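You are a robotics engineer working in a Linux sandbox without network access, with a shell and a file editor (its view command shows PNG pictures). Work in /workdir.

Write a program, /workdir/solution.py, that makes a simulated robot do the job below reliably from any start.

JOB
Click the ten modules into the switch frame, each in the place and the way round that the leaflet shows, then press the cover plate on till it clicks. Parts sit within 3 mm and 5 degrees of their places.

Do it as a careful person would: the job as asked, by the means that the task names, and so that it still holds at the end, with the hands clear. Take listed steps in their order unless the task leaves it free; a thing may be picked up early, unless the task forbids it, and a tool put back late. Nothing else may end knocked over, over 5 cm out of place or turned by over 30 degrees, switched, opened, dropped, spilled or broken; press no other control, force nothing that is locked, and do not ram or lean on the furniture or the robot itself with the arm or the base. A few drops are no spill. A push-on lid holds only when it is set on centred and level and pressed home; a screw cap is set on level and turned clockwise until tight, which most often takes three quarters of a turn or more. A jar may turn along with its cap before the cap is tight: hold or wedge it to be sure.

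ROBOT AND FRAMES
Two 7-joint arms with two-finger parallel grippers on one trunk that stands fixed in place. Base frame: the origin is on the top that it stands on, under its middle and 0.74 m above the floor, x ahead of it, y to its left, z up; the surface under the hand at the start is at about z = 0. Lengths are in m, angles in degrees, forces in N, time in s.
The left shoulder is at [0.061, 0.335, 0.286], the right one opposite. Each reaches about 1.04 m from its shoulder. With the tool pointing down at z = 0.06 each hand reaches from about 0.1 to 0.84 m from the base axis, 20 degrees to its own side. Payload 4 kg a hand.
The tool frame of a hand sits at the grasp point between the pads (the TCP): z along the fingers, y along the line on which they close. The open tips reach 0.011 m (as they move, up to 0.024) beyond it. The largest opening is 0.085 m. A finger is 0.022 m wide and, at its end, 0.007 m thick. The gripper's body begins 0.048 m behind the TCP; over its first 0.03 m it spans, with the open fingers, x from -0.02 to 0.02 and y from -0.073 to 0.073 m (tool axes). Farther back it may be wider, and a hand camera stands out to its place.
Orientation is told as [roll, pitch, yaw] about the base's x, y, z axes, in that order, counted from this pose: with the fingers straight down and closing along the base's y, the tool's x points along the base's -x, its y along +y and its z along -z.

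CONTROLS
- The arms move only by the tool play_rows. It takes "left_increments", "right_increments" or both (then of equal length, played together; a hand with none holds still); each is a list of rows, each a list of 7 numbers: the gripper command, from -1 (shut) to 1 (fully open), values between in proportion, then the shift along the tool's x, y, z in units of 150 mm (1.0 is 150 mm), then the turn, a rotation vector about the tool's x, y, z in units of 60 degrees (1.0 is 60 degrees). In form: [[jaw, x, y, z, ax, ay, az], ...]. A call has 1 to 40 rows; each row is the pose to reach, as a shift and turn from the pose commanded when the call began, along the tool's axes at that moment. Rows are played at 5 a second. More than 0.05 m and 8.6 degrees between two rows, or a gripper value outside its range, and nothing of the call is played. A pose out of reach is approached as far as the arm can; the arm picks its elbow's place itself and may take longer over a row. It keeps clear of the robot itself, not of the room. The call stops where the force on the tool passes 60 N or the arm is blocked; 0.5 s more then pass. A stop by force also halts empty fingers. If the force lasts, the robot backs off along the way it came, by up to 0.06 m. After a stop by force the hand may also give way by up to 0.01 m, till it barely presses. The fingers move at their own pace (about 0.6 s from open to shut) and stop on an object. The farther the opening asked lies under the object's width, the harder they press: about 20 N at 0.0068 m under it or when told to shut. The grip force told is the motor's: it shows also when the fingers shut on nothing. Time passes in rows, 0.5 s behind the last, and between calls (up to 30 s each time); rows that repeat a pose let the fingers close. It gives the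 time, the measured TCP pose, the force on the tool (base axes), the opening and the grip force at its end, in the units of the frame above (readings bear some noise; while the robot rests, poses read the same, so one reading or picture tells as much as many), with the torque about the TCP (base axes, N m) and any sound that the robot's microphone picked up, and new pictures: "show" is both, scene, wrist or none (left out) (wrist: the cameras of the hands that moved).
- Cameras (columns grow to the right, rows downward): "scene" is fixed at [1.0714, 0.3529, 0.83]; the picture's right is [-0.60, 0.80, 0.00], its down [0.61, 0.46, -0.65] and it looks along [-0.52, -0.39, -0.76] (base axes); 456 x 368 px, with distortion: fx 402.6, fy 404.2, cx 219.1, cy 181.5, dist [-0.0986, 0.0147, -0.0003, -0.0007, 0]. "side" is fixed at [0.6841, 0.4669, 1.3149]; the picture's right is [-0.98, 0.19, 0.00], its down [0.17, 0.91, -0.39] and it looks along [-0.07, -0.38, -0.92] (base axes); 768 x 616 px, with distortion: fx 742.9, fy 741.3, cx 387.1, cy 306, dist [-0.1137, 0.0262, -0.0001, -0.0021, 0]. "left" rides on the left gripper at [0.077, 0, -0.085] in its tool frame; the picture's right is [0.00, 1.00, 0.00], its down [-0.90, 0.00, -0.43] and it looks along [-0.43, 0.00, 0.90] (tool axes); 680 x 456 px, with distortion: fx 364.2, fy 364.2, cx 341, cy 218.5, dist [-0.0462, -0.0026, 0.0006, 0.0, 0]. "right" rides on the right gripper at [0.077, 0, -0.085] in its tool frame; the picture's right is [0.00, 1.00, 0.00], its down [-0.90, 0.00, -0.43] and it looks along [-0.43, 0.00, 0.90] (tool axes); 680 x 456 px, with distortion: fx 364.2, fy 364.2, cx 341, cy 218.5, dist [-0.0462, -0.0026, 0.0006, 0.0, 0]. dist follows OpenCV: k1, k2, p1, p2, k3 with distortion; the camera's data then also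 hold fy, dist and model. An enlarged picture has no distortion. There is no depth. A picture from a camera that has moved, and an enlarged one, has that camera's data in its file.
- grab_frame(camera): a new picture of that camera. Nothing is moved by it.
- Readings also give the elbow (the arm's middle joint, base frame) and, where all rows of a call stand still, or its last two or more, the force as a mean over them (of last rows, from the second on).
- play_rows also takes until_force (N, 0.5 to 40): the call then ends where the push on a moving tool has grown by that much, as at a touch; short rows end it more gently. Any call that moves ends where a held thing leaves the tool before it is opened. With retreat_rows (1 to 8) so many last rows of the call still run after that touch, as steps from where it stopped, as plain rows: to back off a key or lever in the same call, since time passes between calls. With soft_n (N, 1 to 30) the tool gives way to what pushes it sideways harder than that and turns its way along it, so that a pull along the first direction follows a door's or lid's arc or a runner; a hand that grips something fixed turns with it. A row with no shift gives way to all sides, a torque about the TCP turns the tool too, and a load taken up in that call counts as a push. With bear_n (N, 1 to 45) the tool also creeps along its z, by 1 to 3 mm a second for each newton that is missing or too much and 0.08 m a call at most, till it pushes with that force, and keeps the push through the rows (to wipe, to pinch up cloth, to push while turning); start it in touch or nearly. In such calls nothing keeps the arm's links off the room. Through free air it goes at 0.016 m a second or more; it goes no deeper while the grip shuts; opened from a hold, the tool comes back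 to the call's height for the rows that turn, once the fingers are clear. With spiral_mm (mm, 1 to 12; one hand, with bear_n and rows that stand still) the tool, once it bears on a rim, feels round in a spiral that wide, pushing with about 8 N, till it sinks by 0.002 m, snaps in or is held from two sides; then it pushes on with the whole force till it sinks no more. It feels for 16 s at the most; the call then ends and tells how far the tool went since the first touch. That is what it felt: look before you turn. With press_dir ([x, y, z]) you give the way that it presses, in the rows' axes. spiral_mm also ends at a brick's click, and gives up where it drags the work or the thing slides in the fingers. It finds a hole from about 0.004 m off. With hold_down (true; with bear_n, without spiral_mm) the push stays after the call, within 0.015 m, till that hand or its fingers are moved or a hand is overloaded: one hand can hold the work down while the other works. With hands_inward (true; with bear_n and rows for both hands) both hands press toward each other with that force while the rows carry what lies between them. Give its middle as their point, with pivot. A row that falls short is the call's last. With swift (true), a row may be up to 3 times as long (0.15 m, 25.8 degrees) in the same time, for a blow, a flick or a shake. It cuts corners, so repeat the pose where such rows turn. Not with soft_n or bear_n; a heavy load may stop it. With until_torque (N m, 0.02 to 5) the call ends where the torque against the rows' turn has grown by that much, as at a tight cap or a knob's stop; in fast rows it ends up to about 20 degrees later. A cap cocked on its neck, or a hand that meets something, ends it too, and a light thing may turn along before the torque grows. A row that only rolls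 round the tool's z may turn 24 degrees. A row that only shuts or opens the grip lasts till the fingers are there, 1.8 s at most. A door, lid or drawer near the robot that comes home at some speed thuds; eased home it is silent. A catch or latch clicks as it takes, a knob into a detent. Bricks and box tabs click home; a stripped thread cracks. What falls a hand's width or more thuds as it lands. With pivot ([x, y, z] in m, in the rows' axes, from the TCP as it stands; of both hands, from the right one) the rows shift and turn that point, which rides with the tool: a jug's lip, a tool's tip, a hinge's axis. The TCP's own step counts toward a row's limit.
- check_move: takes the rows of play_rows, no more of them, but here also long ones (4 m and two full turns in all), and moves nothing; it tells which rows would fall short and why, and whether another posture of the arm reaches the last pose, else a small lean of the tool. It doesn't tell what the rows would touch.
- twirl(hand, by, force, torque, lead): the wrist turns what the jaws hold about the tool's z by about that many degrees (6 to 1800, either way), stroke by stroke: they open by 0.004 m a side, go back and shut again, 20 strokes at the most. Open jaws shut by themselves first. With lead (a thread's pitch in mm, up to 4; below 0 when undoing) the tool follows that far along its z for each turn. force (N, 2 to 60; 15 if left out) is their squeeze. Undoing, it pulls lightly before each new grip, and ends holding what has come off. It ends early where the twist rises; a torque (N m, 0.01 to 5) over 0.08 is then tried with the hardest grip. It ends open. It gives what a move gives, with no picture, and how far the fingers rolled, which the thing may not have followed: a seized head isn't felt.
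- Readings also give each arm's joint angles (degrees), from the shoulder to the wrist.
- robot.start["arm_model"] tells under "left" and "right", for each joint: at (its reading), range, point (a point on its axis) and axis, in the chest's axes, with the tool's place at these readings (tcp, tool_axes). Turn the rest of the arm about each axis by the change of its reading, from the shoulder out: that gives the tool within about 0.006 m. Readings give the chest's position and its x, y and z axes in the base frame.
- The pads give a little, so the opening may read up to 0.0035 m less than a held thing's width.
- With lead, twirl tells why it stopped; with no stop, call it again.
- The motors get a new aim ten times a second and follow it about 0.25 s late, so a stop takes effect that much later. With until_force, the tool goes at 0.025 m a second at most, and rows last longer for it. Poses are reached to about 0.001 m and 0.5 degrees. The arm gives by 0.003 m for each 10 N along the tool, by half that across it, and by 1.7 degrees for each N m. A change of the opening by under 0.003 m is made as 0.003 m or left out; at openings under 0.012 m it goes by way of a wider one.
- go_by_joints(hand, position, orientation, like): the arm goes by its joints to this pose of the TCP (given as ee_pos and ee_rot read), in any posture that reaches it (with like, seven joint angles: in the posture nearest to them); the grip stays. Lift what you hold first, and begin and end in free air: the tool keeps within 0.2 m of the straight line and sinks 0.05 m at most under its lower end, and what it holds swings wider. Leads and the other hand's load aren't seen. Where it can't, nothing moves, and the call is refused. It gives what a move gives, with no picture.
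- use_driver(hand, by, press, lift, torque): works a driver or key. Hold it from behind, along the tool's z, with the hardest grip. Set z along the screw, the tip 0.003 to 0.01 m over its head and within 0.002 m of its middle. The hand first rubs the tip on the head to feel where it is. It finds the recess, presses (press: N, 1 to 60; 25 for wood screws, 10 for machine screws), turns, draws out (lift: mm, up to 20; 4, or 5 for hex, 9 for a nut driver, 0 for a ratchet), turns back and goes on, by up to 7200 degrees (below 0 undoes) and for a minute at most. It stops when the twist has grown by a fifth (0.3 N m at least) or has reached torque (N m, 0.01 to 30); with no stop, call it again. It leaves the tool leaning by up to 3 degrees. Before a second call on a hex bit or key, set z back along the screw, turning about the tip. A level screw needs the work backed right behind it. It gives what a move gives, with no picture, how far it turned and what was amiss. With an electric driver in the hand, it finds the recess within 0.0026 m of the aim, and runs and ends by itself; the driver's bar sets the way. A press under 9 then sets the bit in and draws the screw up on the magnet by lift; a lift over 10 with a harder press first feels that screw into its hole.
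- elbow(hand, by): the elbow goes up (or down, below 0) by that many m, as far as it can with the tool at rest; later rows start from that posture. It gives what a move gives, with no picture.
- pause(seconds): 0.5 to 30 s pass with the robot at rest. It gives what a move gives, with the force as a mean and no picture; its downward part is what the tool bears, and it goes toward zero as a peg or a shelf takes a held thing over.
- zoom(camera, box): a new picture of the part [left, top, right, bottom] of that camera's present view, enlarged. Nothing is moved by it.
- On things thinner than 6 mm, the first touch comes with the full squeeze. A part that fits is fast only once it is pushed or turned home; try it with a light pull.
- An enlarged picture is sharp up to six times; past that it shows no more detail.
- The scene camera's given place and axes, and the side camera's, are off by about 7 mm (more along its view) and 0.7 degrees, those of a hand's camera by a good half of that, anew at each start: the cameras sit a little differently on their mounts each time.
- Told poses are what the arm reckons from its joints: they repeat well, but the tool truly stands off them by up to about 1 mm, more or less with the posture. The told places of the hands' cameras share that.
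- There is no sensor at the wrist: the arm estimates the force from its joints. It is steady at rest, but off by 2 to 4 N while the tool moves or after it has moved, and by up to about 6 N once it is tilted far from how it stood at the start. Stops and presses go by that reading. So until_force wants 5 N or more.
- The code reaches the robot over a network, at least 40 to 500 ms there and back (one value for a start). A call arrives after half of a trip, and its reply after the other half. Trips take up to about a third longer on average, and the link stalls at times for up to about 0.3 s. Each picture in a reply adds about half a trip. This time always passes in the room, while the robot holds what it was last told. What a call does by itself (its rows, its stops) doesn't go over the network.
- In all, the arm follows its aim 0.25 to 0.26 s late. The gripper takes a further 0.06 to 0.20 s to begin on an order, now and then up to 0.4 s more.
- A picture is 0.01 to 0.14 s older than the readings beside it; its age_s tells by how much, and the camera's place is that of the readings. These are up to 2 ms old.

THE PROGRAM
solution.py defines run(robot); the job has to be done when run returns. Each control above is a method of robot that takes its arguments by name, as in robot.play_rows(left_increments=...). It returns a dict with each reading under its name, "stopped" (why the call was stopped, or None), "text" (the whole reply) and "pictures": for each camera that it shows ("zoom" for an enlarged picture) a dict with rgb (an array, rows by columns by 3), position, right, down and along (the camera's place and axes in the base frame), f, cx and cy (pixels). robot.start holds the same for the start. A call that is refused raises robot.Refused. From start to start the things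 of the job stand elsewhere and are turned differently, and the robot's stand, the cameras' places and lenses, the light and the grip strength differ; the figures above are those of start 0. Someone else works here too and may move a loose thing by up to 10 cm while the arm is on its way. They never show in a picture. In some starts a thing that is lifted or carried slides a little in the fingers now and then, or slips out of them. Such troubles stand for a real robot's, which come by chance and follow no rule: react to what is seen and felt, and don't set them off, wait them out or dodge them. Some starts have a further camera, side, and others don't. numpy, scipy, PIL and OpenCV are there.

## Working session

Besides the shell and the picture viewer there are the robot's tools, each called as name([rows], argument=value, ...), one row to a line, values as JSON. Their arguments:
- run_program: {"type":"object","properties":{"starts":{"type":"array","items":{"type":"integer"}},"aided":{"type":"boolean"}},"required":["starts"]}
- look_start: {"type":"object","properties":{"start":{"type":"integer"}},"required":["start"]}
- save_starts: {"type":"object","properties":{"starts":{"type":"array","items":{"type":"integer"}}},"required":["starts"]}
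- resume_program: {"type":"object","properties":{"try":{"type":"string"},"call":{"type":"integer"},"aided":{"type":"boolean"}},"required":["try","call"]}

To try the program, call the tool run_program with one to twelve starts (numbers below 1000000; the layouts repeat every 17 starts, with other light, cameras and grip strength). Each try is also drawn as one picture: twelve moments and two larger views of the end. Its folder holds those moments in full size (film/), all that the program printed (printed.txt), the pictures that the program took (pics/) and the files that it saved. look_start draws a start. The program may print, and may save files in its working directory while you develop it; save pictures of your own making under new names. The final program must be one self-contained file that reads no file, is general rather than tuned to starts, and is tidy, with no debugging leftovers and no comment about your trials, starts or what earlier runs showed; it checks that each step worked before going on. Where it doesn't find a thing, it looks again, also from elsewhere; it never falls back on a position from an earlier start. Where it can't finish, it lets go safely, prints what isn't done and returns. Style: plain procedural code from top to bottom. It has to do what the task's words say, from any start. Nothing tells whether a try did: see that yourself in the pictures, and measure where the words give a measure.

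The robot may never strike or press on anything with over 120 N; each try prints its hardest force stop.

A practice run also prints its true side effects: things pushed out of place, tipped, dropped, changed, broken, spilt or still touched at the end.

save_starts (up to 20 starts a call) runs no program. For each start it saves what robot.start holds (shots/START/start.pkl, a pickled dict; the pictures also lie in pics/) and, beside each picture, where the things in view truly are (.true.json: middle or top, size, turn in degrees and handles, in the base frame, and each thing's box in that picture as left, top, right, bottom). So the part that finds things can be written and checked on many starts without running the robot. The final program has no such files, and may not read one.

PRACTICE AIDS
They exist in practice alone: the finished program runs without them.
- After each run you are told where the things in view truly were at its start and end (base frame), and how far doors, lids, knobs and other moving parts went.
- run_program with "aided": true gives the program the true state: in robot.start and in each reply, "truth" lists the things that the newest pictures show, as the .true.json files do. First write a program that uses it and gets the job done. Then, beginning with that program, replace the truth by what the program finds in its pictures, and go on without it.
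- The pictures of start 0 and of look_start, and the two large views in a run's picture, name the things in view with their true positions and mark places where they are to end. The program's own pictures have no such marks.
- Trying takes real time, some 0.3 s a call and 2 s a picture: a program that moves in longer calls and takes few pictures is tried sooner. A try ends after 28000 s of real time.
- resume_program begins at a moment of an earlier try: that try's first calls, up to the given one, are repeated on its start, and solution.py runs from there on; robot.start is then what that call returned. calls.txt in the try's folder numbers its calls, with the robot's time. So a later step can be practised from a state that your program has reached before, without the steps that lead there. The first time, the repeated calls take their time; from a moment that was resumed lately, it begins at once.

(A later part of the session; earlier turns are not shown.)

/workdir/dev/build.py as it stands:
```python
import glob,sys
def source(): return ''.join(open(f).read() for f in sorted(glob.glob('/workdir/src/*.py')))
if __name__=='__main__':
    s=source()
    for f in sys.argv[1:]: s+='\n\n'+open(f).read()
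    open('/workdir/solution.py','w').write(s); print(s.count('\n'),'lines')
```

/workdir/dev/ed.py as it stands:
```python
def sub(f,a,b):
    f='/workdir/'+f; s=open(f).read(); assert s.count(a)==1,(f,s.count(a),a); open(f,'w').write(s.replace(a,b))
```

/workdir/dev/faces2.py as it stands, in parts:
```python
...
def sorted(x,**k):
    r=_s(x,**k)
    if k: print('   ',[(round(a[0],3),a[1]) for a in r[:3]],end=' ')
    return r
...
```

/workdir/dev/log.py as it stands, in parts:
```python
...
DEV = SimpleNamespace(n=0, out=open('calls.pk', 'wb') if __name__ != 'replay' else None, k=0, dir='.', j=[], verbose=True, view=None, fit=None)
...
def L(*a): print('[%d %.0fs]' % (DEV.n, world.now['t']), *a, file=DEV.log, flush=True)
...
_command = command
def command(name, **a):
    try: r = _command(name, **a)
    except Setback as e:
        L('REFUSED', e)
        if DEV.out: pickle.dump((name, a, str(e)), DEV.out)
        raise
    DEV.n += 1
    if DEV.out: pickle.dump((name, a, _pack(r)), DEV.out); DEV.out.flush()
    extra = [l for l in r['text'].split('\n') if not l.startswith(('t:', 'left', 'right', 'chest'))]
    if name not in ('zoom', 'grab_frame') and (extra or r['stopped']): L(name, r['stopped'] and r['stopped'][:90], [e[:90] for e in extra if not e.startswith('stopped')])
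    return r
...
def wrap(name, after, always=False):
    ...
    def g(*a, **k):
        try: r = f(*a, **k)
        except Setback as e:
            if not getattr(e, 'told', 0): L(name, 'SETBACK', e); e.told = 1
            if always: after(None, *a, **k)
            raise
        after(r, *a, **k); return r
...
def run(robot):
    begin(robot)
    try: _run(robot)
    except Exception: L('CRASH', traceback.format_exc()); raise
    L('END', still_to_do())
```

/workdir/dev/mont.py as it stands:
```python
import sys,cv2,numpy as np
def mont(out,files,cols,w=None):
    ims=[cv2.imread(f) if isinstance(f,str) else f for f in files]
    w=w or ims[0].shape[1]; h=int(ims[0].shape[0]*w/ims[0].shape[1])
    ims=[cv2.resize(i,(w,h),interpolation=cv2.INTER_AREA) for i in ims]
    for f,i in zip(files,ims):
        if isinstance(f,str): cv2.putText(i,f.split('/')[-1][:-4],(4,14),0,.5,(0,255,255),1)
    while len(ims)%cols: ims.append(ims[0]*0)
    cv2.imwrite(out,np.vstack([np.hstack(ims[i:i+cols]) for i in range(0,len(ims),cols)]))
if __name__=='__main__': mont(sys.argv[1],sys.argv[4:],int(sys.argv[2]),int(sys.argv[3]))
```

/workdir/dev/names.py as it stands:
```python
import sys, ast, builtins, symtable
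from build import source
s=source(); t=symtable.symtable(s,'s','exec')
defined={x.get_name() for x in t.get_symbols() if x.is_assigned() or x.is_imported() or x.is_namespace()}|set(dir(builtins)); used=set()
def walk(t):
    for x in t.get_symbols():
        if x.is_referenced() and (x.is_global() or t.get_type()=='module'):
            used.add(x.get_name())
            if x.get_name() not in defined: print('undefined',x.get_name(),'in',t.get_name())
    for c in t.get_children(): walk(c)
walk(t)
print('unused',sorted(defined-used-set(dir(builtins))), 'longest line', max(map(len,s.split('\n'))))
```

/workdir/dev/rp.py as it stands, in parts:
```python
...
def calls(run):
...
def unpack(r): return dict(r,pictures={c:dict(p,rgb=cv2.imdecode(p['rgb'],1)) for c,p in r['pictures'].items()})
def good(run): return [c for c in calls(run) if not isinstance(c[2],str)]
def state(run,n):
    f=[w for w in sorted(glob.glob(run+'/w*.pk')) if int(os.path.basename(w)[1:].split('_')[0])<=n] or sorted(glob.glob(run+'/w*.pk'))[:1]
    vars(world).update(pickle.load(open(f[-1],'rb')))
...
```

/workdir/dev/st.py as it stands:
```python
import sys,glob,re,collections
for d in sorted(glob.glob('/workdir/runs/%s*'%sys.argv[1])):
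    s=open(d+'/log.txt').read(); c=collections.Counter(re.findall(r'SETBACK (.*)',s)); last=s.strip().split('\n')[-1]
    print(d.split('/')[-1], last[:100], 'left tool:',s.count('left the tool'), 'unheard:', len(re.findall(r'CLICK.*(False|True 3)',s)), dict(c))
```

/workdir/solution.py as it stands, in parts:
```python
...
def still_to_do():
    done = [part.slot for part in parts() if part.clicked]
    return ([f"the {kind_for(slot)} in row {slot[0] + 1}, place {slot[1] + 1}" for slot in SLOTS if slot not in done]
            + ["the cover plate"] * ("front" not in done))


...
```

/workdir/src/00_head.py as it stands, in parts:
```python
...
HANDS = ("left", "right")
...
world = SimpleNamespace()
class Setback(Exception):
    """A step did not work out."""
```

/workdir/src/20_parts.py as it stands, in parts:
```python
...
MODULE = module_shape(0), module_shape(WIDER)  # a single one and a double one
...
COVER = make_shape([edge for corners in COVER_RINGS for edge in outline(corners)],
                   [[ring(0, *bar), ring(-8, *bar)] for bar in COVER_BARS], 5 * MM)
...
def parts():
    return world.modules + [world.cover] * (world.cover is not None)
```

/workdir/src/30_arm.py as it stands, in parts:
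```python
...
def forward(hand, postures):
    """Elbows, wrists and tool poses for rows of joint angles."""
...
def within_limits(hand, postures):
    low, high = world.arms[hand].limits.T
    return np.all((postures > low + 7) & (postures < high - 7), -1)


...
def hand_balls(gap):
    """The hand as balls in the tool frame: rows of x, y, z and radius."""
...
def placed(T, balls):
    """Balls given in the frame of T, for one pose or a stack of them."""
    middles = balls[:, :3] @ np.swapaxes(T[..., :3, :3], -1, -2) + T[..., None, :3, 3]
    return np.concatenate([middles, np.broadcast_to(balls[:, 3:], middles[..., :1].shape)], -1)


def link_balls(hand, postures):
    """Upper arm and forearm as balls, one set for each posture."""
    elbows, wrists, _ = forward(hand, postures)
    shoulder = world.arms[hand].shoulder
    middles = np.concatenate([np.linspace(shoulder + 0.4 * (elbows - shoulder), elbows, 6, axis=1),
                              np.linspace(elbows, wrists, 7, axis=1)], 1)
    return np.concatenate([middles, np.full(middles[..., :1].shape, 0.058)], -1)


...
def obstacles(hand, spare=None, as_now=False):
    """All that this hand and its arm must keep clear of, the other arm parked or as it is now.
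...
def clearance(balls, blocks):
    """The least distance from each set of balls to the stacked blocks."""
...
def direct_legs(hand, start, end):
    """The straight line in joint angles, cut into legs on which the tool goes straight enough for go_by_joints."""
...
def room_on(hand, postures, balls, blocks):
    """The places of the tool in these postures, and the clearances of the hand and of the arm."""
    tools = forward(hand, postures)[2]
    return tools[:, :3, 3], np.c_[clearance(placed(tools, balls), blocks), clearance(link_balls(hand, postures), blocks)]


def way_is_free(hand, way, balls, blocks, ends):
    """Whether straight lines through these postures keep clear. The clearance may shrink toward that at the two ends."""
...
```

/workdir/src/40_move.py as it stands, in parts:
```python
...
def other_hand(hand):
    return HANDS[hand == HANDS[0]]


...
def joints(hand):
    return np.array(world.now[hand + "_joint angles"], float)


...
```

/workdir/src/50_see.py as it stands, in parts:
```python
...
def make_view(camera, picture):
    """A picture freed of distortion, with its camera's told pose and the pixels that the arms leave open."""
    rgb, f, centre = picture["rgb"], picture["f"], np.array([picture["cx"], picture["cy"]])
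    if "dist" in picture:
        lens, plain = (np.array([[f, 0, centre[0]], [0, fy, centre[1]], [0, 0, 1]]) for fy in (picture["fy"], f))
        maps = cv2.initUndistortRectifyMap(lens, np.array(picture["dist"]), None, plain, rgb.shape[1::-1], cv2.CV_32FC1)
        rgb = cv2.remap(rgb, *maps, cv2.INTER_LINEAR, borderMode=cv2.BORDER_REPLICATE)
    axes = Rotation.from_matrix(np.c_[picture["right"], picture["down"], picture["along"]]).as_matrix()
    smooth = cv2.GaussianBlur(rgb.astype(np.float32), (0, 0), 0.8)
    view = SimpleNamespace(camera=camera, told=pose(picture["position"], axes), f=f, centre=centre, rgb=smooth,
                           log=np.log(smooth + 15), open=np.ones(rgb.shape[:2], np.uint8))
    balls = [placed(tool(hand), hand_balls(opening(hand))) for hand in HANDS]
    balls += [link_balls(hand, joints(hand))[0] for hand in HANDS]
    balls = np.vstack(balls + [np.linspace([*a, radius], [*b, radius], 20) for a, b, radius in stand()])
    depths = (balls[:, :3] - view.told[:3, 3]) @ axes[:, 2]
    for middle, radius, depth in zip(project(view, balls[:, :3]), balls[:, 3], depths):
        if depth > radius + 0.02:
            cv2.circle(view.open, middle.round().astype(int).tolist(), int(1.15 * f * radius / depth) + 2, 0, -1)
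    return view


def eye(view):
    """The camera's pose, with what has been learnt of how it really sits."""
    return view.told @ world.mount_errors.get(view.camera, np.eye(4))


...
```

```bash
cd /workdir; python3 dev/st.py 013; for s in 3 4; do cut -c1-170 runs/013_start$s/log.txt | grep -v travel | head -22; echo; done; grep -v ' slide\|travel' runs/013_start2/log.txt | cut -c1-180 | head -60
```

```text
013_start2 [910 7725s] END ['the light switch in row 1, place 1', 'the light switch in row 1, place 2', 'the fa left tool: 0 unheard: 0 {'no free way for the arm': 366, 'the frame was not seen well enough': 1}
013_start3 [46 209s] END ['the light switch in row 1, place 1', 'the light switch in row 1, place 2', 'the fan  left tool: 0 unheard: 0 {'no free way for the arm': 37, 'the frame was not seen well enough': 3}
013_start4 [42 186s] END ['the light switch in row 1, place 1', 'the light switch in row 1, place 2', 'the fan  left tool: 0 unheard: 0 {'no free way for the arm': 39, 'the frame was not seen well enough': 2}
[0 0s]  vias 1
[2 14s]  vias 1
[5 26s]  vias 3
[10 43s] flat True (624.5 19.0 43.5 | -0.0 0.2) 0.97
[10 43s]  vias 2
[14 57s] flat True (625.3 23.6 43.2 | -0.1 0.0) 1.0
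[16 61s] flat True (624.0 17.3 45.8 | -0.1 0.2) 0.99
[16 61s]  vias 1
[19 76s] flat True (614.9 19.5 43.2 | -0.0 0.1) 0.99
[21 81s] flat True (617.0 25.7 42.4 | -0.0 0.2) 0.99
[21 81s] cal left (619.8 22.4 48.4 | -0.1 0.0) [ 2.35 -1.35 -6.89] [0.03 0.05 0.08]
[21 81s] plan_way SETBACK no free way for the arm
[21 81s] plan_way SETBACK no free way for the arm
[21 81s] plan_way SETBACK no free way for the arm
[21 81s] plan_way SETBACK no free way for the arm
[21 81s] plan_way SETBACK no free way for the arm
[21 81s] calibrate SETBACK the frame was not seen well enough
[21 81s] plan_way SETBACK no free way for the arm
[21 81s] plan_way SETBACK no free way for the arm
[21 81s] plan_way SETBACK no free way for the arm
[21 81s] plan_way SETBACK no free way for the arm
[21 81s] plan_way SETBACK no free way for the arm

[0 0s]  vias 1
[2 20s]  vias 2
[6 29s]  vias 4
[12 52s] flat True (626.7 23.3 43.9 | -0.4 0.5) 0.95
[12 52s]  vias 2
[16 65s] flat True (624.9 28.4 44.1 | -0.3 0.8) 0.99
[18 70s] flat True (628.1 18.3 45.4 | 0.1 0.1) 0.81
[18 70s]  vias 1
[21 87s] flat True (615.5 17.7 44.8 | -0.3 0.6) 0.94
[21 87s]  vias 1
[24 94s] flat True (613.8 25.8 42.8 | -0.4 0.6) 0.99
[24 94s] cal left (619.6 23.3 48.4 | -0.2 0.0) [ 2.17 -4.65 -7.48] [-0.17 -0.29 -0.29]
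[24 94s] plan_way SETBACK no free way for the arm
[24 94s] plan_way SETBACK no free way for the arm
[24 94s] plan_way SETBACK no free way for the arm
[24 94s] plan_way SETBACK no free way for the arm
[24 94s] plan_way SETBACK no free way for the arm
[24 94s] calibrate SETBACK the frame was not seen well enough
[24 94s] plan_way SETBACK no free way for the arm
[24 94s] plan_way SETBACK no free way for the arm
[24 94s] plan_way SETBACK no free way for the arm
[24 94s] plan_way SETBACK no free way for the arm

[1 12s]  vias 1
[4 17s]  vias 1
[7 27s] flat True (621.4 25.2 40.3 | 0.0 0.5) 0.95
[7 27s] plan_way SETBACK no free way for the arm
[7 27s]  vias 1
[10 40s] flat True (625.3 23.5 39.5 | 0.3 2.3) 0.78
[10 40s] plan_way SETBACK no free way for the arm
[10 40s]  vias 1
[13 56s] flat True (618.5 21.1 39.8 | 0.1 0.5) 0.96
[13 56s] cal left (619.4 23.3 48.4 | -0.6 0.0) [-1.98  3.42 -8.52] [ 0.14 -0.04  0.89]
[13 56s]  vias 1
[15 71s]  vias 2
[19 79s] flat True (623.6 20.4 44.0 | 0.2 0.3) 0.99
[19 79s] plan_way SETBACK no free way for the arm
[19 79s] plan_way SETBACK no free way for the arm
[19 79s] plan_way SETBACK no free way for the arm
[19 79s] plan_way SETBACK no free way for the arm
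[19 79s] calibrate SETBACK the frame was not seen well enough
[19 79s]  vias 1
[22 104s]  vias 1
[25 113s] flat True (623.4 19.1 43.3 | 0.2 0.4) 0.98
[25 113s]  vias 3
[30 137s] flat True (618.5 24.7 42.9 | 0.3 0.1) 1.0
[30 137s]  vias 2
[34 145s] flat True (624.3 23.2 45.1 | 0.1 0.4) 0.97
[34 145s]  vias 2
[38 162s] flat True (618.1 19.7 43.3 | 0.2 0.3) 0.99
[40 167s] flat True (616.9 21.7 43.1 | 0.3 0.2) 0.96
[40 167s] cal right (619.9 21.8 48.3 | 0.2 0.0) [ 1.45  0.66 -5.57] [0.19 0.12 0.11]
[40 167s] plan_way SETBACK no free way for the arm
[40 167s] plan_way SETBACK no free way for the arm
[40 167s]  vias 1
[42 195s]  vias 2
[47 203s] flat True (620.2 23.2 48.7 | -0.8 0.3) 0.97
[47 203s]  vias 2
[51 229s] flat True (619.6 23.2 49.2 | -0.7 0.6) 0.94
[53 233s] flat True (619.3 23.1 48.7 | -0.8 0.5) 0.99
[53 233s] cal left (619.7 23.3 48.4 | -0.2 0.0) [-1.59  1.37 -8.33] [-0.23 -0.07  0.22]
[53 233s] plan_way SETBACK no free way for the arm
[53 233s]  vias 1
[56 253s]  vias 2
[60 264s] module near [ 0.148 -0.132] None/side (133.5 -141.6 9.0 | -138.7 84.6) judged [(0.96, 0.75), (0.57, 0.58), (0.57, 0.54)]
[62 270s] module near [0.262 0.104] None/side (280.3 101.5 9.0 | -0.2 84.6) judged [(0.98, 0.75), (0.69, 0.53), (0.7, 0.52)]
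[64 275s] module near [0.39  0.396] None judged [(0.45, 0.38), (0.47, 0.31), (0.47, 0.3)]
[66 280s] module near [0.383 0.148] None/side (391.9 159.7 9.0 | 63.0 84.6) judged [(0.99, 0.75), (0.62, 0.71), (0.23, 0.72)]
[68 285s] module near [ 0.398 -0.102] None/side (416.6 -97.0 9.0 | 9.3 84.6) judged [(1.0, 0.73), (0.61, 0.53), (0.34, 0.68)]
[70 290s] module near [0.452 0.18 ] None/upright2 (454.6 174.0 0.3 | 16.5 0.0) judged [(1.0, 0.8), (1.0, 0.8), (0.82, 0.6)]
[72 294s] module near [ 0.46  -0.024] None/side (464.7 -39.2 8.9 | -79.6 84.6) judged [(0.93, 0.79), (0.49, 0.74), (0.61, 0.52)]
[74 299s] module near [ 0.534 -0.138] None/side (549.1 -127.4 9.0 | 24.7 84.6) judged [(1.0, 0.79), (0.45, 0.74), (0.64, 0.53)]
[74 299s]  vias 6
[82 318s] module near [ 0.672 -0.104] None/side (685.0 -126.0 9.0 | -78.8 84.6) judged [(1.0, 0.69), (0.72, 0.51), (0.51, 0.7)]
[84 328s] plan_way SETBACK no free way for the arm
[84 328s] plan_way SETBACK no free way for the arm
[84 328s] plan_way SETBACK no free way for the arm
[84 328s] plan_way SETBACK no free way for the arm
[84 328s] plan_way SETBACK no free way for the arm
[84 328s]  vias 1
[87 366s] plan_way SETBACK no free way for the arm
[89 387s] plan_way SETBACK no free way for the arm
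[90 403s] plan_way SETBACK no free way for the arm
```

```bash
cd /workdir && sed -n '/^def way_is_free/,/^# ---/p' src_v1/30_arm.py | head -50; sed -n '/^def obstacles/,/^def stacked/p' src_v1/30_arm.py; cat > dev/replay.py <<'EOF'
from rp import *
class Stop(Exception): pass
class Replay:
    class Refused(Exception): pass
    def __init__(s,run,upto): s.C=calls(run); s.start=unpack(s.C[0][2]); s.i=0; s.n=0; s.upto=upto
    def __getattr__(s,name):
        def f(**a):
            s.i+=1; n,b,r=s.C[s.i]
            if n!=name or s.n>=s.upto: raise Stop((s.n,n,name))
            if isinstance(r,str): raise s.Refused(r)
            s.n+=1
            return unpack(r)
        return f
EOF
cat > /tmp/a.py <<'EOF'
import sys; sys.path.insert(0,'/workdir/dev')
from replay import *
import rp,time
pw=rp.plan_way
def plan_way(hand,goal,balls,blocks,detour):
    t=time.time()
    try: r=pw(hand,goal,balls,blocks,detour); print('ok',hand,joints(hand).round(),goal.round(),len(r),round(time.time()-t,2)); return r
    except Setback:
        print('FAIL',hand,joints(hand).round(),goal.round(),round(time.time()-t,2)); p,room=room_on(hand,np.linspace(joints(hand),goal,12),balls,blocks); print(np.c_[p,room].round(3)); print(world.parking); raise SystemExit
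rp.plan_way=plan_way
run(Replay('runs/013_start3',30))
EOF
python3 /tmp/a.py
```

```text
def way_is_free(hand, start, end, balls, blocks, margin):
    """Whether the straight line in joint angles is clear, and direct enough for go_by_joints."""
    postures = np.linspace(start, end, int(np.abs(end - start).max() / 3) + 8)
    tools = forward(hand, postures)[2]
    track = tools[:, :3, 3]
    if (np.linalg.norm(track - np.linspace(track[0], track[-1], len(track)), axis=1).max() > 0.17
            or track[:, 2].min() < min(track[0, 2], track[-1, 2]) - 0.035):
        return False
    return (clearance(link_balls(hand, postures), blocks).min() > margin[1]
            and clearance(placed(tools, balls), blocks).min() > margin[0])


def plan_way(hand, goal, balls, blocks, detour):
    """Postures that lead from the present one to the goal; with detour, not straight there."""
    start = joints(hand)
    ends = np.array([start, goal])
    margin = (min(0.03, clearance(placed(forward(hand, ends)[2], balls), blocks).min() - 0.006),
              min(0.04, clearance(link_balls(hand, ends), blocks).min() - 0.006))
    if not detour and way_is_free(hand, start, goal, balls, blocks, margin):
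        return [goal]
    trees = [[start]], [[goal]]
    for spread in np.repeat([8, 15, 25, 40], 3):
        vias = start + world.random.uniform(0, 1, (60, 1)) * (goal - start) + world.random.normal(0, spread, (60, 7))
        vias = vias[within_limits(hand, vias)]
        tools = forward(hand, vias)[2]
        vias = vias[(clearance(placed(tools, balls), blocks) > 0.05) & (tools[:, 2, 2] < -0.4)]
        for via in sorted(vias, key=lambda q: np.abs(q - start).max() + np.abs(q - goal).max()):
            links = [next((way for way in tree[:1] + sorted(tree[1:], key=lambda way: np.abs(way[-1] - via).sum())[:2]
                           if way_is_free(hand, way[-1], via, balls, blocks, margin)), None) for tree in trees]
            if all(links):
                return links[0][1:] + [via] + links[1][::-1]
            for tree, way in zip(trees, links):
                if way:
                    tree.append(way + [via])
    raise Setback("no free way for the arm")
def obstacles(hand, spare=None, as_now=False):
    """All that this hand and its arm must keep clear of, the other arm parked or as it is now.

    Spare is a module to leave out.
    """
    other = other_hand(hand)
    elbow, wrist, T = (each[0] for each in forward(other, joints(other) if as_now else world.parking[other]))
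    blocks = [beam(world.arms[other].shoulder, elbow, 0.06), beam(elbow, wrist, 0.06),
              block(T, (-0.1, -0.1, -0.31), (0.1, 0.1, 0.03))]
    blocks += [module_block(module) for module in world.modules if module is not spare]
    return stacked(blocks + room_blocks() + furniture() + world.clutter)


def stacked(blocks):
ok right [  37.   27.   66.   81.  -25.   88. -153.] [ -13.  -15.   -9.  106.   -2.   89. -153.] 3 0.19
ok left [ -2.  18. -37.  87.  11.  79. 145.] [ 12.  40. -20.  46.  -2.  84.  53.] 3 4.52
ok left [ 13.  41. -20.  45.  -2.  85.  53.] [ 20.  34. -24.  64.  17.  78. 146.] 5 2.94
ok left [ 19.  34. -25.  64.  18.  78. 146.] [ 26.  51. -19.  51.  21.  79.  96.] 4 5.02
ok left [ 25.  51. -20.  51.  22.  79.  96.] [  2.  37. -42. 100.  51.  33. 137.] 2 0.01
ok left [  3.  38. -40.  99.  51.  32. 137.] [ 19.  54. -18.  45.   8.  83. -92.] 3 0.97
ok left [ 19.  54. -16.  44.   6.  83. -92.] [ 21.  45. -20.  63.  17.  69. -22.] 2 0.0
FAIL left [ 21.  45. -19.  63.  16.  69. -22.] [ -9. -12.  13. 104.   3.  88. -22.] 6.05
[[0.603 0.023 0.187 0.127 0.031]
 [0.6   0.08  0.217 0.155 0.034]
 [0.591 0.135 0.245 0.182 0.037]
 [0.574 0.189 0.272 0.213 0.041]
 [0.55  0.24  0.296 0.252 0.044]
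 [0.521 0.286 0.318 0.292 0.049]
 [0.486 0.327 0.336 0.318 0.053]
 [0.446 0.362 0.352 0.289 0.056]
 [0.404 0.39  0.363 0.258 0.058]
 [0.359 0.411 0.371 0.224 0.058]
 [0.314 0.424 0.375 0.182 0.057]
 [0.27  0.43  0.376 0.142 0.055]]
{'left': array([ -8.7185702 , -11.53408308,  12.66881487, 103.59816875,   2.51544572,  87.66461722, 111.03700125]), 'right': array([-13.37593623, -14.62507588,  -9.24224805, 105.8396558 ,  -2.32482169,  88.60469812, -85.51513467])}
```

```bash
cd /workdir && python3 - <<'EOF'
import sys; sys.path.insert(0,'/workdir/dev')
from ed import sub
sub('src/30_arm.py','''def link_balls(hand, postures):
    """Upper arm and forearm as balls, one set for each posture."""''','''def link_balls(hand, postures, outset=0.6):
    """The upper arm, from this share of its length on, and the forearm as balls; one set for each posture."""''')
sub('src/30_arm.py','shoulder + 0.4 * (elbows - shoulder), elbows, 6, axis=1)','shoulder + outset * (elbows - shoulder), elbows, 7, axis=1)')
sub('src/50_see.py','link_balls(hand, joints(hand))[0] for hand','link_balls(hand, joints(hand), 0.1)[0] for hand')
s=open('/workdir/src/30_arm.py').read()
a=s.index('def way_is_free'); 
s=s[:a]+'''def way_is_free(hand, way, balls, blocks, ends, growth):
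    """Whether straight lines through these postures keep clear.

    Ends holds the places and clearances at the outset and the goal; from there the clearance must grow at this rate.
    """
    for stride, (start, end) in product((6, 1), list(zip(way, way[1:]))):
        count = int(np.max(np.abs(end - start) / (1.5, 1.5, 1.5, 1.5, 3, 3, 5))) + 6
        places, room = room_on(hand, np.linspace(start, end, count)[stride // 2::stride], balls, blocks)
        needed = ends[1] - 0.004 + growth * np.linalg.norm(places[:, None] - ends[0], axis=2)[..., None]
        if np.any(room < np.minimum(needed.min(1), (0.028, 0.04))):
            return False
    return True


def plan_way(hand, goal, balls, blocks, detour):
    """Postures that lead from the present one to the goal: straight, over a rise or, with detour, round about."""
    start = joints(hand)
    ends = room_on(hand, np.array([start, goal]), balls, blocks)
    ways = [[start, goal]]
    for lift in np.outer([3, 6, 10, 15, 22, 30], np.eye(7)[1]):
        ways += [[start, *(start + np.outer(stops, goal - start) - lift), goal] for stops in ([0.5], [0.8], [0.2], [0, 1])]
    for growth, way in product((0.2, 0.05), [] if detour else ways):
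        if within_limits(hand, np.array(way))[1:-1].all() and way_is_free(hand, way, balls, blocks, ends, growth):
            return way
    trees = [[start]], [[goal]]
    for spread in np.repeat([8, 15, 25, 40], 3):
        vias = start + world.random.uniform(0, 1, (60, 1)) * (goal - start) + world.random.normal(0, spread, (60, 7))
        vias = vias[within_limits(hand, vias)]
        tools = forward(hand, vias)[2]
        vias = vias[(clearance(placed(tools, balls), blocks) > 0.05) & (tools[:, 2, 2] < -0.4)]
        for via in sorted(vias, key=lambda q: np.abs(q - start).max() + np.abs(q - goal).max()):
            links = [next((way for way in tree[:1] + sorted(tree[1:], key=lambda way: np.abs(way[-1] - via).sum())[:2]
                           if way_is_free(hand, [way[-1], via], balls, blocks, ends, 0.03)), None) for tree in trees]
            if all(links):
                return links[0] + [via] + links[1][::-1]
            for tree, way in zip(trees, links):
                if way:
                    tree.append(way + [via])
    raise Setback("no free way for the arm")
'''
open('/workdir/src/30_arm.py','w').write(s)
sub('dev/log.py','''def command(name, **a):
''','''DEV.t0 = _time.time(); DEV.setbacks = 0; DEV.limit = 2700
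def guard():
    if _time.time() - DEV.t0 > DEV.limit or DEV.setbacks > 40: raise RuntimeError('dev guard')
def command(name, **a):
    guard()
''')
sub('dev/log.py','''L(name, 'SETBACK', e); e.told = 1''','''L(name, 'SETBACK', e); e.told = 1; DEV.setbacks += 1; guard()''')
sub('dev/log.py','''L('END', still_to_do())''','''L('END', len(still_to_do()), 'wall %.0f cpu %.0f' % (_time.time() - DEV.t0, _time.process_time()))''')
EOF
cat > /tmp/a.py <<'EOF'
import sys; sys.path.insert(0,'/workdir/dev')
from rp import *
import time,re
def load(run,n):
    state(run,n)
    for p in parts(): p.shape = COVER if p.kind == 'cover' else MODULE[p.double]
load('runs/013_start2',200)
print(len(world.modules), world.cover)
Q={h:[] for h in HANDS}
for name,a,r in good('runs/011_start54321'):
    if name=='zoom': Q[a['camera']].append(np.array(r[a['camera']+'_joint angles']))
rs=np.random.default_rng(0); res=[]
for h in HANDS:
    o=other_hand(h); world.now[o+'_joint angles']=world.parking[o]; B=obstacles(h); balls=hand_balls(.06)
    qs=[q for q in Q[h] if room_on(h,q[None],balls,B)[1].min()>.008]+[world.parking[h]]*10
    for k in range(60):
        a,b=(qs[i] for i in rs.integers(len(qs),size=2)); world.now[h+'_joint angles']=a; t=time.time()
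        try: w=plan_way(h,b,balls,B,False); n=len(w)-2; legs=sum(len(direct_legs(h,x,y)) for x,y in zip(w,w[1:]))
        except Setback: n=legs=-1
        res.append((n,legs,time.time()-t))
res=np.array(res); print(np.unique(res[:,0],return_counts=True),np.unique(res[:,1],return_counts=True),res[:,2].mean(),res[:,2].max())
EOF
python3 /tmp/a.py; head -5 runs/013_start2/calls.txt; ls -la --time-style=full-iso runs/013_start2 | sed -n '5,12p'; ls -la --time-style=full-iso runs/011_start54321/v0{03,28}* runs/011_start54321/log.txt
```

```text
9 None
(array([0., 1., 2.]), array([100,  14,   6])) (array([1., 2., 3.]), array([99, 14,  7])) 0.035570812225341794 0.4175302982330322
1 12.1 s go_by_joints
2 15.8 s go_by_joints
3 17.4 s go_by_joints
4 17.7 s grab_frame
5 24.2 s go_by_joints
-rw-r--r--  1 agent agent     21459 1970-01-01 00:00:00.000000000 +0000 calls.txt
drwxr-xr-x  2 agent agent      4096 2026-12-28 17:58:42.295906896 +0000 film
-rw-r--r--  1 agent agent   1372849 1970-01-01 00:00:00.000000000 +0000 film.png
-rw-r--r--  1 agent agent    105957 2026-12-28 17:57:12.631910922 +0000 log.txt
drwxr-xr-x  2 agent agent     20480 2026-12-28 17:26:24.537802405 +0000 pics
-rw-r--r--  1 agent agent       406 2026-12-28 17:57:12.631910922 +0000 printed.txt
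-rw-r--r--  1 agent agent     90187 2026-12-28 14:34:35.655763047 +0000 solution.py
-rw-r--r--  1 agent agent     27051 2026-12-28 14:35:00.766574990 +0000 v004_1_wide.jpg
-rw-r--r-- 1 agent agent 66730 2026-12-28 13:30:21.356629971 +0000 runs/011_start54321/log.txt
-rw-r--r-- 1 agent agent 61449 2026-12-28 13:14:16.942406760 +0000 runs/011_start54321/v003_1_wide.jpg
-rw-r--r-- 1 agent agent 60470 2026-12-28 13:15:04.493314251 +0000 runs/011_start54321/v028_12_wide.jpg
```

```bash
cd /workdir && python3 dev/names.py; python3 dev/build.py dev/log.py; rm -rf runs/013_start2/pics runs/00[2-8]*/pics
```

```text
unused ['FLANGE_HIGH', 'FLANGE_LENGTH', 'run'] longest line 134
1900 lines
```

run_program(starts=[2,3,4])

```text
start 2: the program ran to its end; ended at 1437 s after 643 calls; force stops 0; side effects: none; picture: runs/014_start2/film.png
truly, at the start (base frame, m): light switch middle [0.384, 0.143, 0.011], turned 63.0 degrees; light switch middle [0.399, -0.101, 0.011], turned 10.0 degrees; fan regulator middle [0.455, 0.173, 0.022], turned 106.0 degrees; light switch middle [0.146, -0.131, 0.011], turned -139.0 degrees; light switch middle [0.682, -0.11, 0.011], turned -79.0 degrees; power switch middle [0.245, 0.003, 0.011], turned -173.0 degrees; indicator module middle [0.264, 0.101, 0.011], turned 0.0 degrees; socket module middle [0.868, 0.074, 0.016], turned -7.0 degrees; blank module middle [0.535, -0.135, 0.01], turned 25.0 degrees; charger module middle [0.462, -0.025, 0.01], turned -79.0 degrees; cover plate middle [0.865, -0.095, 0.022], turned -175.0 degrees; leaflet middle [0.572, -0.309, 0.133], turned -179.0 degrees; insulating tape roll middle [0.16, -0.378, 0.009], turned -180.0 degrees
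truly, at the end (base frame, m): light switch middle [0.676, -0.014, 0.044], turned 180.0 degrees; light switch middle [0.654, -0.014, 0.044], turned -180.0 degrees; fan regulator middle [0.62, -0.014, 0.048], turned -180.0 degrees; light switch middle [0.586, -0.014, 0.044], turned -180.0 degrees; light switch middle [0.564, -0.014, 0.044], turned -180.0 degrees; power switch middle [0.676, 0.058, 0.044], turned -180.0 degrees; indicator module middle [0.654, 0.058, 0.043], turned 180.0 degrees; socket module middle [0.62, 0.058, 0.042], turned -180.0 degrees; blank module middle [0.586, 0.058, 0.042], turned -180.0 degrees; charger module middle [0.564, 0.058, 0.042], turned -180.0 degrees; cover plate middle [0.62, 0.022, 0.052], turned -180.0 degrees; insulating tape roll middle [0.16, -0.378, 0.009], turned -180.0 degrees; leaflet middle [0.572, -0.309, 0.133], turned -179.0 degrees

start 3: the program crashed; ended at 2958 s after 1266 calls; force stops 0; side effects: none; picture: runs/014_start3/film.png
truly, at the start (base frame, m): light switch middle [0.345, -0.229, 0.011], turned 88.0 degrees; light switch middle [0.33, 0.159, 0.011], turned -122.0 degrees; fan regulator middle [0.32, -0.131, 0.022], turned 82.0 degrees; light switch middle [0.707, -0.143, 0.011], turned -17.0 degrees; light switch middle [0.638, -0.153, 0.011], turned -149.0 degrees; power switch middle [0.146, 0.044, 0.011], turned -119.0 degrees; indicator module middle [0.403, 0.164, 0.011], turned -160.0 degrees; socket module middle [0.75, 0.136, 0.016], turned 46.0 degrees; blank module middle [0.42, -0.013, 0.01], turned 77.0 degrees; charger module middle [0.486, 0.214, 0.01], turned -125.0 degrees; cover plate middle [0.894, -0.085, 0.022], turned -175.0 degrees; leaflet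 middle [0.631, -0.352, 0.133], turned -179.0 degrees
truly, at the end (base frame, m): light switch middle [0.564, -0.014, 0.044], turned -180.0 degrees; light switch middle [0.586, -0.014, 0.044], turned -180.0 degrees; fan regulator middle [0.62, -0.014, 0.048], turned -180.0 degrees; light switch middle [0.676, -0.014, 0.044], turned -180.0 degrees; light switch middle [0.654, -0.014, 0.044], turned -180.0 degrees; power switch middle [0.676, 0.058, 0.044], turned -180.0 degrees; indicator module middle [0.654, 0.058, 0.043], turned -180.0 degrees; socket module middle [0.62, 0.058, 0.042], turned -180.0 degrees; blank module middle [0.586, 0.058, 0.043], turned -179.0 degrees; charger module middle [0.564, 0.058, 0.042], turned -180.0 degrees; cover plate middle [0.894, -0.085, 0.022], turned -175.0 degrees; leaflet middle [0.631, -0.352, 0.133], turned -179.0 degrees; insulating tape roll middle [0.16, -0.378, 0.009], turned -180.0 degrees
Traceback (most recent call last):
  File "solution.py", line 1898, in run
    try: _run(robot)
         ~~~~^^^^^^^
  File "solution.py", line 1790, in run
    next_step()
    ~~~~~~~~~^^
  File "solution.py", line 1839, in g
    try: r = f(*a, **k)
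             ~^^^^^^^^^
  File "solution.py", line 1759, in next_step
    find_parts(world.frame[:3, 3])
    ~~~~~~~~~~^^^^^^^^^^^^^^^^^^^^
  File "solution.py", line 1839, in g
    try: r = f(*a, **k)
             ~^^^^^^^^^
  File "solution.py", line 1199, in find_parts
    for views, seen in survey(focus):
                       ~~~~~~^^^^^^^
  File "solution.py", line 990, in survey
    view = wide_view(bring_camera(aim, 0.45))
                     ~~~~~~~~~~~~^^^^^^^^^^^
  File "solution.py", line 731, in bring_camera
    take_turn(hand)
    ~~~~~~~~~^^^^^^
  File "solution.py", line 615, in take_turn
    park(other_hand(hand))
    ~~~~^^^^^^^^^^^^^^^^^^
  File "solution.py", line 604, in park
    travel(hand, forward(hand, posture)[2][0], posture)
    ~~~~~~^^^^^^^^^^^^^^^^^^^^^^^^^^^^^^^^^^^^^^^^^^^^^
  File "solution.py", line 1839, in g
    try: r = f(*a, **k)
             ~^^^^^^^^^
  File "solution.py", line 577, in travel
    reply = command("go_by_joints", hand=hand, position=goal[:3, 3].tolist(),
  File "solution.py", line 1815, in command
    guard()
    ~~~~~^^
  File "solution.py", line 1813, in guard
    if _time.time() - DEV.t0 > DEV.limit or DEV.setbacks > 40: raise RuntimeError('dev guard')
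                                                               ^^^^^^^^^^^^^^^^^^^^^^^^^^^^^^^
RuntimeError: dev guard

start 4: the program crashed; ended at 1371 s after 453 calls; force stops 0; side effects: none; picture: runs/014_start4/film.png
truly, at the start (base frame, m): light switch middle [0.779, -0.132, 0.011], turned 28.0 degrees; light switch middle [0.4, -0.333, 0.011], turned 44.0 degrees; fan regulator middle [0.188, -0.092, 0.022], turned 127.0 degrees; light switch middle [0.219, 0.003, 0.011], turned -88.0 degrees; light switch middle [0.429, -0.072, 0.011], turned 72.0 degrees; power switch middle [0.285, 0.082, 0.011], turned 5.0 degrees; indicator module middle [0.34, -0.14, 0.011], turned -48.0 degrees; socket module middle [0.758, 0.196, 0.016], turned 132.0 degrees; blank module middle [0.503, -0.183, 0.01], turned 15.0 degrees; charger module middle [0.455, 0.155, 0.01], turned 19.0 degrees; cover plate middle [0.93, 0.014, 0.022], turned 173.0 degrees; leaflet middle [0.659, -0.346, 0.133], turned -180.0 degrees; insulating tape roll middle [0.16, -0.378, 0.009], turned -180.0 degrees
truly, at the end (base frame, m): light switch middle [0.779, -0.132, 0.011], turned 28.0 degrees; light switch middle [0.4, -0.333, 0.011], turned 44.0 degrees; fan regulator middle [0.62, -0.014, 0.048], turned -180.0 degrees; light switch middle [0.219, 0.003, 0.011], turned -88.0 degrees; light switch middle [0.676, -0.014, 0.044], turned -180.0 degrees; power switch middle [0.285, 0.082, 0.011], turned 5.0 degrees; indicator module middle [0.34, -0.14, 0.011], turned -48.0 degrees; socket module middle [0.758, 0.196, 0.016], turned 132.0 degrees; blank module middle [0.503, -0.183, 0.01], turned 15.0 degrees; charger module middle [0.419, 0.093, 0.016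], turned -60.0 degrees; cover plate middle [0.93, 0.014, 0.022], turned 173.0 degrees; leaflet middle [0.659, -0.346, 0.133], turned -180.0 degrees; batten rest middle [0.93, 0.014, 0.009], turned 170.0 degrees
Traceback (most recent call last):
  File "solution.py", line 1839, in g
    try: r = f(*a, **k)
             ~^^^^^^^^^
  File "solution.py", line 1379, in look_again
    raise Setback("a part is not where it was")
<run_path>.Setback: a part is not where it was

During handling of the above exception, another exception occurred:

Traceback (most recent call last):
  File "solution.py", line 1898, in run
    try: _run(robot)
         ~~~~^^^^^^^
  File "solution.py", line 1790, in run
    next_step()
    ~~~~~~~~~^^
  File "solution.py", line 1839, in g
    try: r = f(*a, **k)
             ~^^^^^^^^^
  File "solution.py", line 1768, in next_step
    work_on(part, slots)
    ~~~~~~~^^^^^^^^^^^^^
  File "solution.py", line 1633, in work_on
    move_module(module)
    ~~~~~~~~~~~^^^^^^^^
  File "solution.py", line 1491, in move_module
    pick_up(module, pick)
    ~~~~~~~^^^^^^^^^^^^^^
  File "solution.py", line 1419, in pick_up
    look_again(hand, part)
    ~~~~~~~~~~^^^^^^^^^^^^
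  File "solution.py", line 1841, in g
    if not getattr(e, 'told', 0): L(name, 'SETBACK', e); e.told = 1; DEV.setbacks += 1; guard()
                                                                                        ~~~~~^^
  File "solution.py", line 1813, in guard
    if _time.time() - DEV.t0 > DEV.limit or DEV.setbacks > 40: raise RuntimeError('dev guard')
                                                               ^^^^^^^^^^^^^^^^^^^^^^^^^^^^^^^
RuntimeError: dev guard
```

```bash
cd /workdir; python3 dev/st.py 014
```

```text
014_start2 [641 1436s] END 0 wall 1166 cpu 182 left tool: 2 unheard: 0 {'the place for the part is taken': 1, 'the arm was stopped on its way': 2}
014_start3 RuntimeError: dev guard left tool: 5 unheard: 0 {'the arm found no way': 1, 'the arm was stopped on its way': 3, 'the part is not between the fingers': 1, 'the hand met something': 1}
014_start4 RuntimeError: dev guard left tool: 0 unheard: 0 {'a part is not where it was': 40, "a module's face could not be read": 1}
```

```bash
cd /workdir; ls runs | tail -4; grep -v ' slide\|travel\|vias' runs/014_start4/log.txt | cut -c1-190 | sed -n '1,75p'
```

```text
013_start4
014_start2
014_start3
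014_start4
[5 30s] flat True (626.7 22.0 43.6 | -0.4 0.2) 0.95
[7 35s] flat True (624.0 29.2 44.6 | -0.4 0.7) 0.98
[9 40s] flat True (629.3 17.0 43.3 | -0.4 0.9) 0.73
[11 54s] flat True (615.4 17.7 44.7 | -0.3 0.6) 0.94
[13 60s] flat True (614.3 26.8 42.6 | -0.4 0.6) 0.99
[13 60s] cal left (619.7 23.3 48.4 | -0.2 0.0) [ 2.23 -5.13 -7.8 ] [-0.26 -0.28 -0.3 ]
[16 68s] flat True (620.9 25.0 41.2 | -0.3 0.3) 0.9
[18 73s] flat True (618.8 24.5 41.8 | -0.4 0.1) 0.99
[20 78s] flat True (623.6 24.2 42.1 | -0.2 0.3) 1.0
[22 90s] flat True (619.5 21.2 41.1 | -0.4 0.4) 0.94
[24 93s] flat True (619.2 21.0 40.9 | -0.4 0.4) 0.94
[24 93s] cal right (619.5 22.0 48.4 | -0.2 0.0) [ 0.81  2.79 -7.15] [ 0.27 -0.11 -0.28]
[28 107s] flat True (929.1 13.5 25.5 | 172.3 0.7) 1.0
[30 112s] module near [0.226 0.012] None/side (219.4 -15.3 9.0 | -87.8 84.6) judged [(1.0, 0.74), (0.48, 0.71), (0.63, 0.51)]
[32 116s] module near [0.284 0.084] None/side (302.4 82.6 9.0 | 4.9 84.6) judged [(1.0, 0.7), (0.61, 0.71), (0.63, 0.52)]
[34 121s] module near [ 0.336 -0.142] None/side (350.1 -153.2 9.0 | -48.4 84.6) judged [(1.0, 0.78), (0.44, 0.72), (0.58, 0.52)]
[36 126s] module near [ 0.427 -0.071] None/side (434.1 -56.2 9.0 | 71.8 84.6) judged [(1.0, 0.75), (0.39, 0.68), (0.51, 0.43)]
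[38 131s] module near [0.453 0.158] None/side (469.3 159.5 8.9 | 18.7 84.6) judged [(0.97, 0.75), (0.4, 0.7), (0.34, 0.48)]
[40 136s] module near [ 0.5   -0.184] None/side (516.7 -178.8 9.0 | 15.2 84.6) judged [(0.99, 0.76), (0.6, 0.51), (0.61, 0.47)]
[42 142s] module near [ 0.78  -0.136] None/side (793.6 -124.2 9.0 | 27.5 84.6) judged [(1.0, 0.75), (0.34, 0.67), (0.52, 0.45)]
[47 156s] module near [0.756 0.198] None/upright2 (756.4 197.4 0.4 | 41.7 0.0) judged [(1.0, 0.8), (1.0, 0.8), (0.62, 0.47)]
[51 164s] module near [ 0.186 -0.09 ] None/upright2 (188.1 -90.8 0.4 | 127.2 0.0) judged [(1.0, 0.8), (1.0, 0.8), (0.73, 0.57)]
[56 181s] module near [ 0.16  -0.378] None judged [(0.11, 0.51), (0.24, 0.35), (0.15, 0.34)]
[58 188s] module near [ 0.4   -0.332] None/side (411.4 -320.6 9.0 | 43.5 84.6) judged [(1.0, 0.73), (0.39, 0.66), (0.57, 0.44)]
[58 188s] PARTS 10 True [(array([ 0.16 , -0.378]), array([0.034, 0.036]))]
[60 200s] again fan regulator/upright2 (188.7 -91.4 1.6 | 127.4 0.0) judged [(1.0, 0.8), (1.0, 0.8)]
[60 200s] plan_fit fan regulator/upright2 (188.7 -91.4 1.6 | 127.4 0.0) (0, 2) ('left tilt -8 w 44.6 gap 59.6 cost 4.5', array([ 31.,  51.,  -6.,  61.,  11.,  63., 141.]))
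[65 212s] again fan regulator/upright2 (187.9 -91.0 2.3 | 127.3 0.1) judged [(0.98, 0.8), (0.98, 0.8)]
[76 233s] held: slip [0.6 1.  0.9] [ 0.1 -0.2  0.1] True like 1.00 sup 1.00 gap 0.0445 1
[77 233s] frame seen True [0.3 1.4 0.1] 0.3 sup 0.98 of 256
[84 246s] frame seen True [0.2 1.3 0. ] 0.3 sup 0.93 of 349
[85 246s] seat fan regulator True [-0.2 -0.1  3.1] 0.4 sup 1.00 of 74 fan regulator
[85 246s] plan_press left (619.4 -14.0 93.2 | 179.8 0.0) [ 30.  56.  -6.  45.   5.  79. 146.]
[87 249s] frame seen True [0.5 1.4 0.4] 0.3 sup 0.92 of 347
[88 249s] seat fan regulator True [-0.2 -0.2  3. ] 0.2 sup 1.00 of 74 fan regulator
[92 260s] play_rows None ['heard: snap']
[94 264s] CLICK fan regulator (0, 2) True 1
[96 268s] again socket/upright2 (756.8 197.5 1.8 | 131.7 0.0) judged [(1.0, 0.8), (1.0, 0.8)]
[96 268s] plan_move None/side (469.3 159.5 8.9 | 18.7 84.6) right tilt -30 w 44.6 gap 59.6 cost 3.0 -> upright (340.0 -12.0 0.0 | -30.0 0.0)
[101 286s] again None/side (470.7 160.6 9.0 | 18.8 84.6) judged [(0.93, 0.8), (0.92, 0.8)]
[110 305s] held: slip [-4.5  0.6  5.9] [ 0.  25.4  0.1] True like 0.97 sup 0.96 gap 0.0445 166
[115 325s] look_again SETBACK a part is not where it was
[115 325s] again None/upright (340.4 -12.0 0.0 | -30.0 0.0) judged [(0.17, 0.51), (-0.74, 0.46)]
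[115 325s] recovered None
[119 336s] module near [ 0.131 -0.375] None judged [(-0.12, 0.48), (-0.08, 0.42), (-0.17, 0.49)]
[121 342s] module near [ 0.326 -0.007] None/side (340.4 -13.1 8.9 | -30.6 84.6) judged [(0.97, 0.77), (0.37, 0.7), (0.58, 0.48)]
[121 342s] PARTS 10 True [(array([ 0.16 , -0.378]), array([0.034, 0.036])), (array([ 0.131, -0.375]), array([0.026, 0.012]))]
[121 342s] plan_move None/side (340.4 -13.1 8.9 | -30.6 84.6) right tilt -30 w 44.6 gap 59.6 cost 1.3 -> upright (420.0 92.0 0.0 | -60.0 0.0)
[124 353s] again None/side (342.0 -12.7 9.1 | -30.6 84.5) judged [(0.92, 0.8), (0.92, 0.8)]
[131 369s] held: slip [ 0.1 -0.  -0.4] [0.1 0.2 0. ] True like 0.85 sup 1.00 gap 0.0445 1
[136 378s] again None/upright (419.7 92.7 -0.2 | -60.0 0.2) judged [(1.0, 0.8), (1.0, 0.8)]
[136 378s] next_step SETBACK a module's face could not be read
[136 378s] recovered None
[136 378s] plan_move None/side (434.1 -56.2 9.0 | 71.8 84.6) right tilt -30 w 44.6 gap 59.6 cost 5.0 -> upright (404.0 -60.0 0.0 | 120.0 0.0)
[140 395s] again None/side (434.2 -55.6 9.9 | 71.5 84.5) judged [(0.88, 0.79), (0.88, 0.79)]
[147 412s] held: slip [-0.1  0.8 -0.8] [ 0.1 -0.  -0.1] True like 0.95 sup 0.98 gap 0.0445 1
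[152 421s] again light switch/upright (404.0 -60.6 0.5 | 119.7 0.1) judged [(0.99, 0.8), (0.99, 0.8)]
[152 421s] plan_fit light switch/upright (404.0 -60.6 0.5 | 119.7 0.1) (0, 0) ('right tilt 8 w 44.6 gap 59.6 cost 0.9', array([ 27.,  56.,  -6.,  49.,   9.,  68., -33.]))
[156 427s] again light switch/upright (404.4 -61.2 1.3 | 119.6 0.1) judged [(0.91, 0.8), (0.91, 0.8)]
[165 446s] held: slip [ 0.5  0.6 -0.9] [ 0.1 -0.5  0.1] True like 0.98 sup 1.00 gap 0.0445 1
[166 446s] frame seen True [-0.2  0.3  0.4] 0.2 sup 0.92 of 212
[173 459s] frame seen True [-0.1  0.1  0.5] 0.4 sup 0.91 of 265
[174 459s] seat light switch True [0.  0.2 2.6] 0.3 sup 1.00 of 60 light switch
[174 459s] plan_press right (677.3 -14.2 86.5 | -0.2 8.0) [ 27.  56.  -6.  47.   9.  71. -33.]
[176 461s] frame seen True [-0.2  0.2  0.2] 0.2 sup 0.92 of 271
[177 461s] seat light switch True [0.2 0.3 2.9] 0.4 sup 1.00 of 60 light switch
[181 473s] play_rows None ['heard: snap']
[183 477s] CLICK light switch (0, 0) True 1
[183 477s] plan_move None/side (793.6 -124.2 9.0 | 27.5 84.6) right tilt -30 w 44.6 gap 59.6 cost 1.9 -> upright (424.0 -148.0 0.0 | 90.0 0.0)
[187 489s] look_again SETBACK a part is not where it was
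[187 489s] again None/side (793.6 -124.2 9.0 | 27.5 84.6) judged [(0.03, 0.8), (0.03, 0.8)]
[187 489s] recovered None
[191 499s] module near [ 0.779 -0.132] None/side (793.6 -124.5 9.0 | 27.5 84.6) judged [(1.0, 0.76), (0.47, 0.7), (0.52, 0.46)]
[191 499s] PARTS 10 True [(array([ 0.16 , -0.378]), array([0.034, 0.036])), (array([ 0.131, -0.375]), array([0.026, 0.012]))]
[191 499s] plan_move None/side (793.6 -124.5 9.0 | 27.5 84.6) right tilt -30 w 44.6 gap 59.6 cost 2.4 -> upright (460.0 -108.0 0.0 | 120.0 0.0)
```

```bash
cd /workdir/runs/014_start4 && python3 ../../dev/mont.py /tmp/m.png 3 420 v187_*again.jpg v136_*again.jpg v115_*again.jpg v191_*mod.jpg v119_*mod.jpg v009_*flat.jpg; sed -n '/^\[110 /,/^\[115 /p' log.txt | cut -c1-160
```

```text
[110 305s] held: slip [-4.5  0.6  5.9] [ 0.  25.4  0.1] True like 0.97 sup 0.96 gap 0.0445 166
[111 318s]  slide {'rest': 1} [ 0.1 -0.2 -0.1] z 95.1 F [-2.5, 0.3, 1.4] gap 0.0445
[112 322s]  slide {'step': 0.005, 'until_force': 8} [0.4 0.  0.3] z 49.5 F [-0.8, 0.9, 1.5] gap 0.0445
[113 323s]  slide {'gap': 0.0595, 'rest': 0} False z 49.6 F [-0.8, 0.9, 1.7] gap 0.0592
[114 325s]  slide {'step': 0.012, 'rest': 1} [-0.2  0.6  0.4] z 102.4 F [-1.2, 0.4, 1.3] gap 0.0592
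[115 325s] look_again SETBACK a part is not where it was
```

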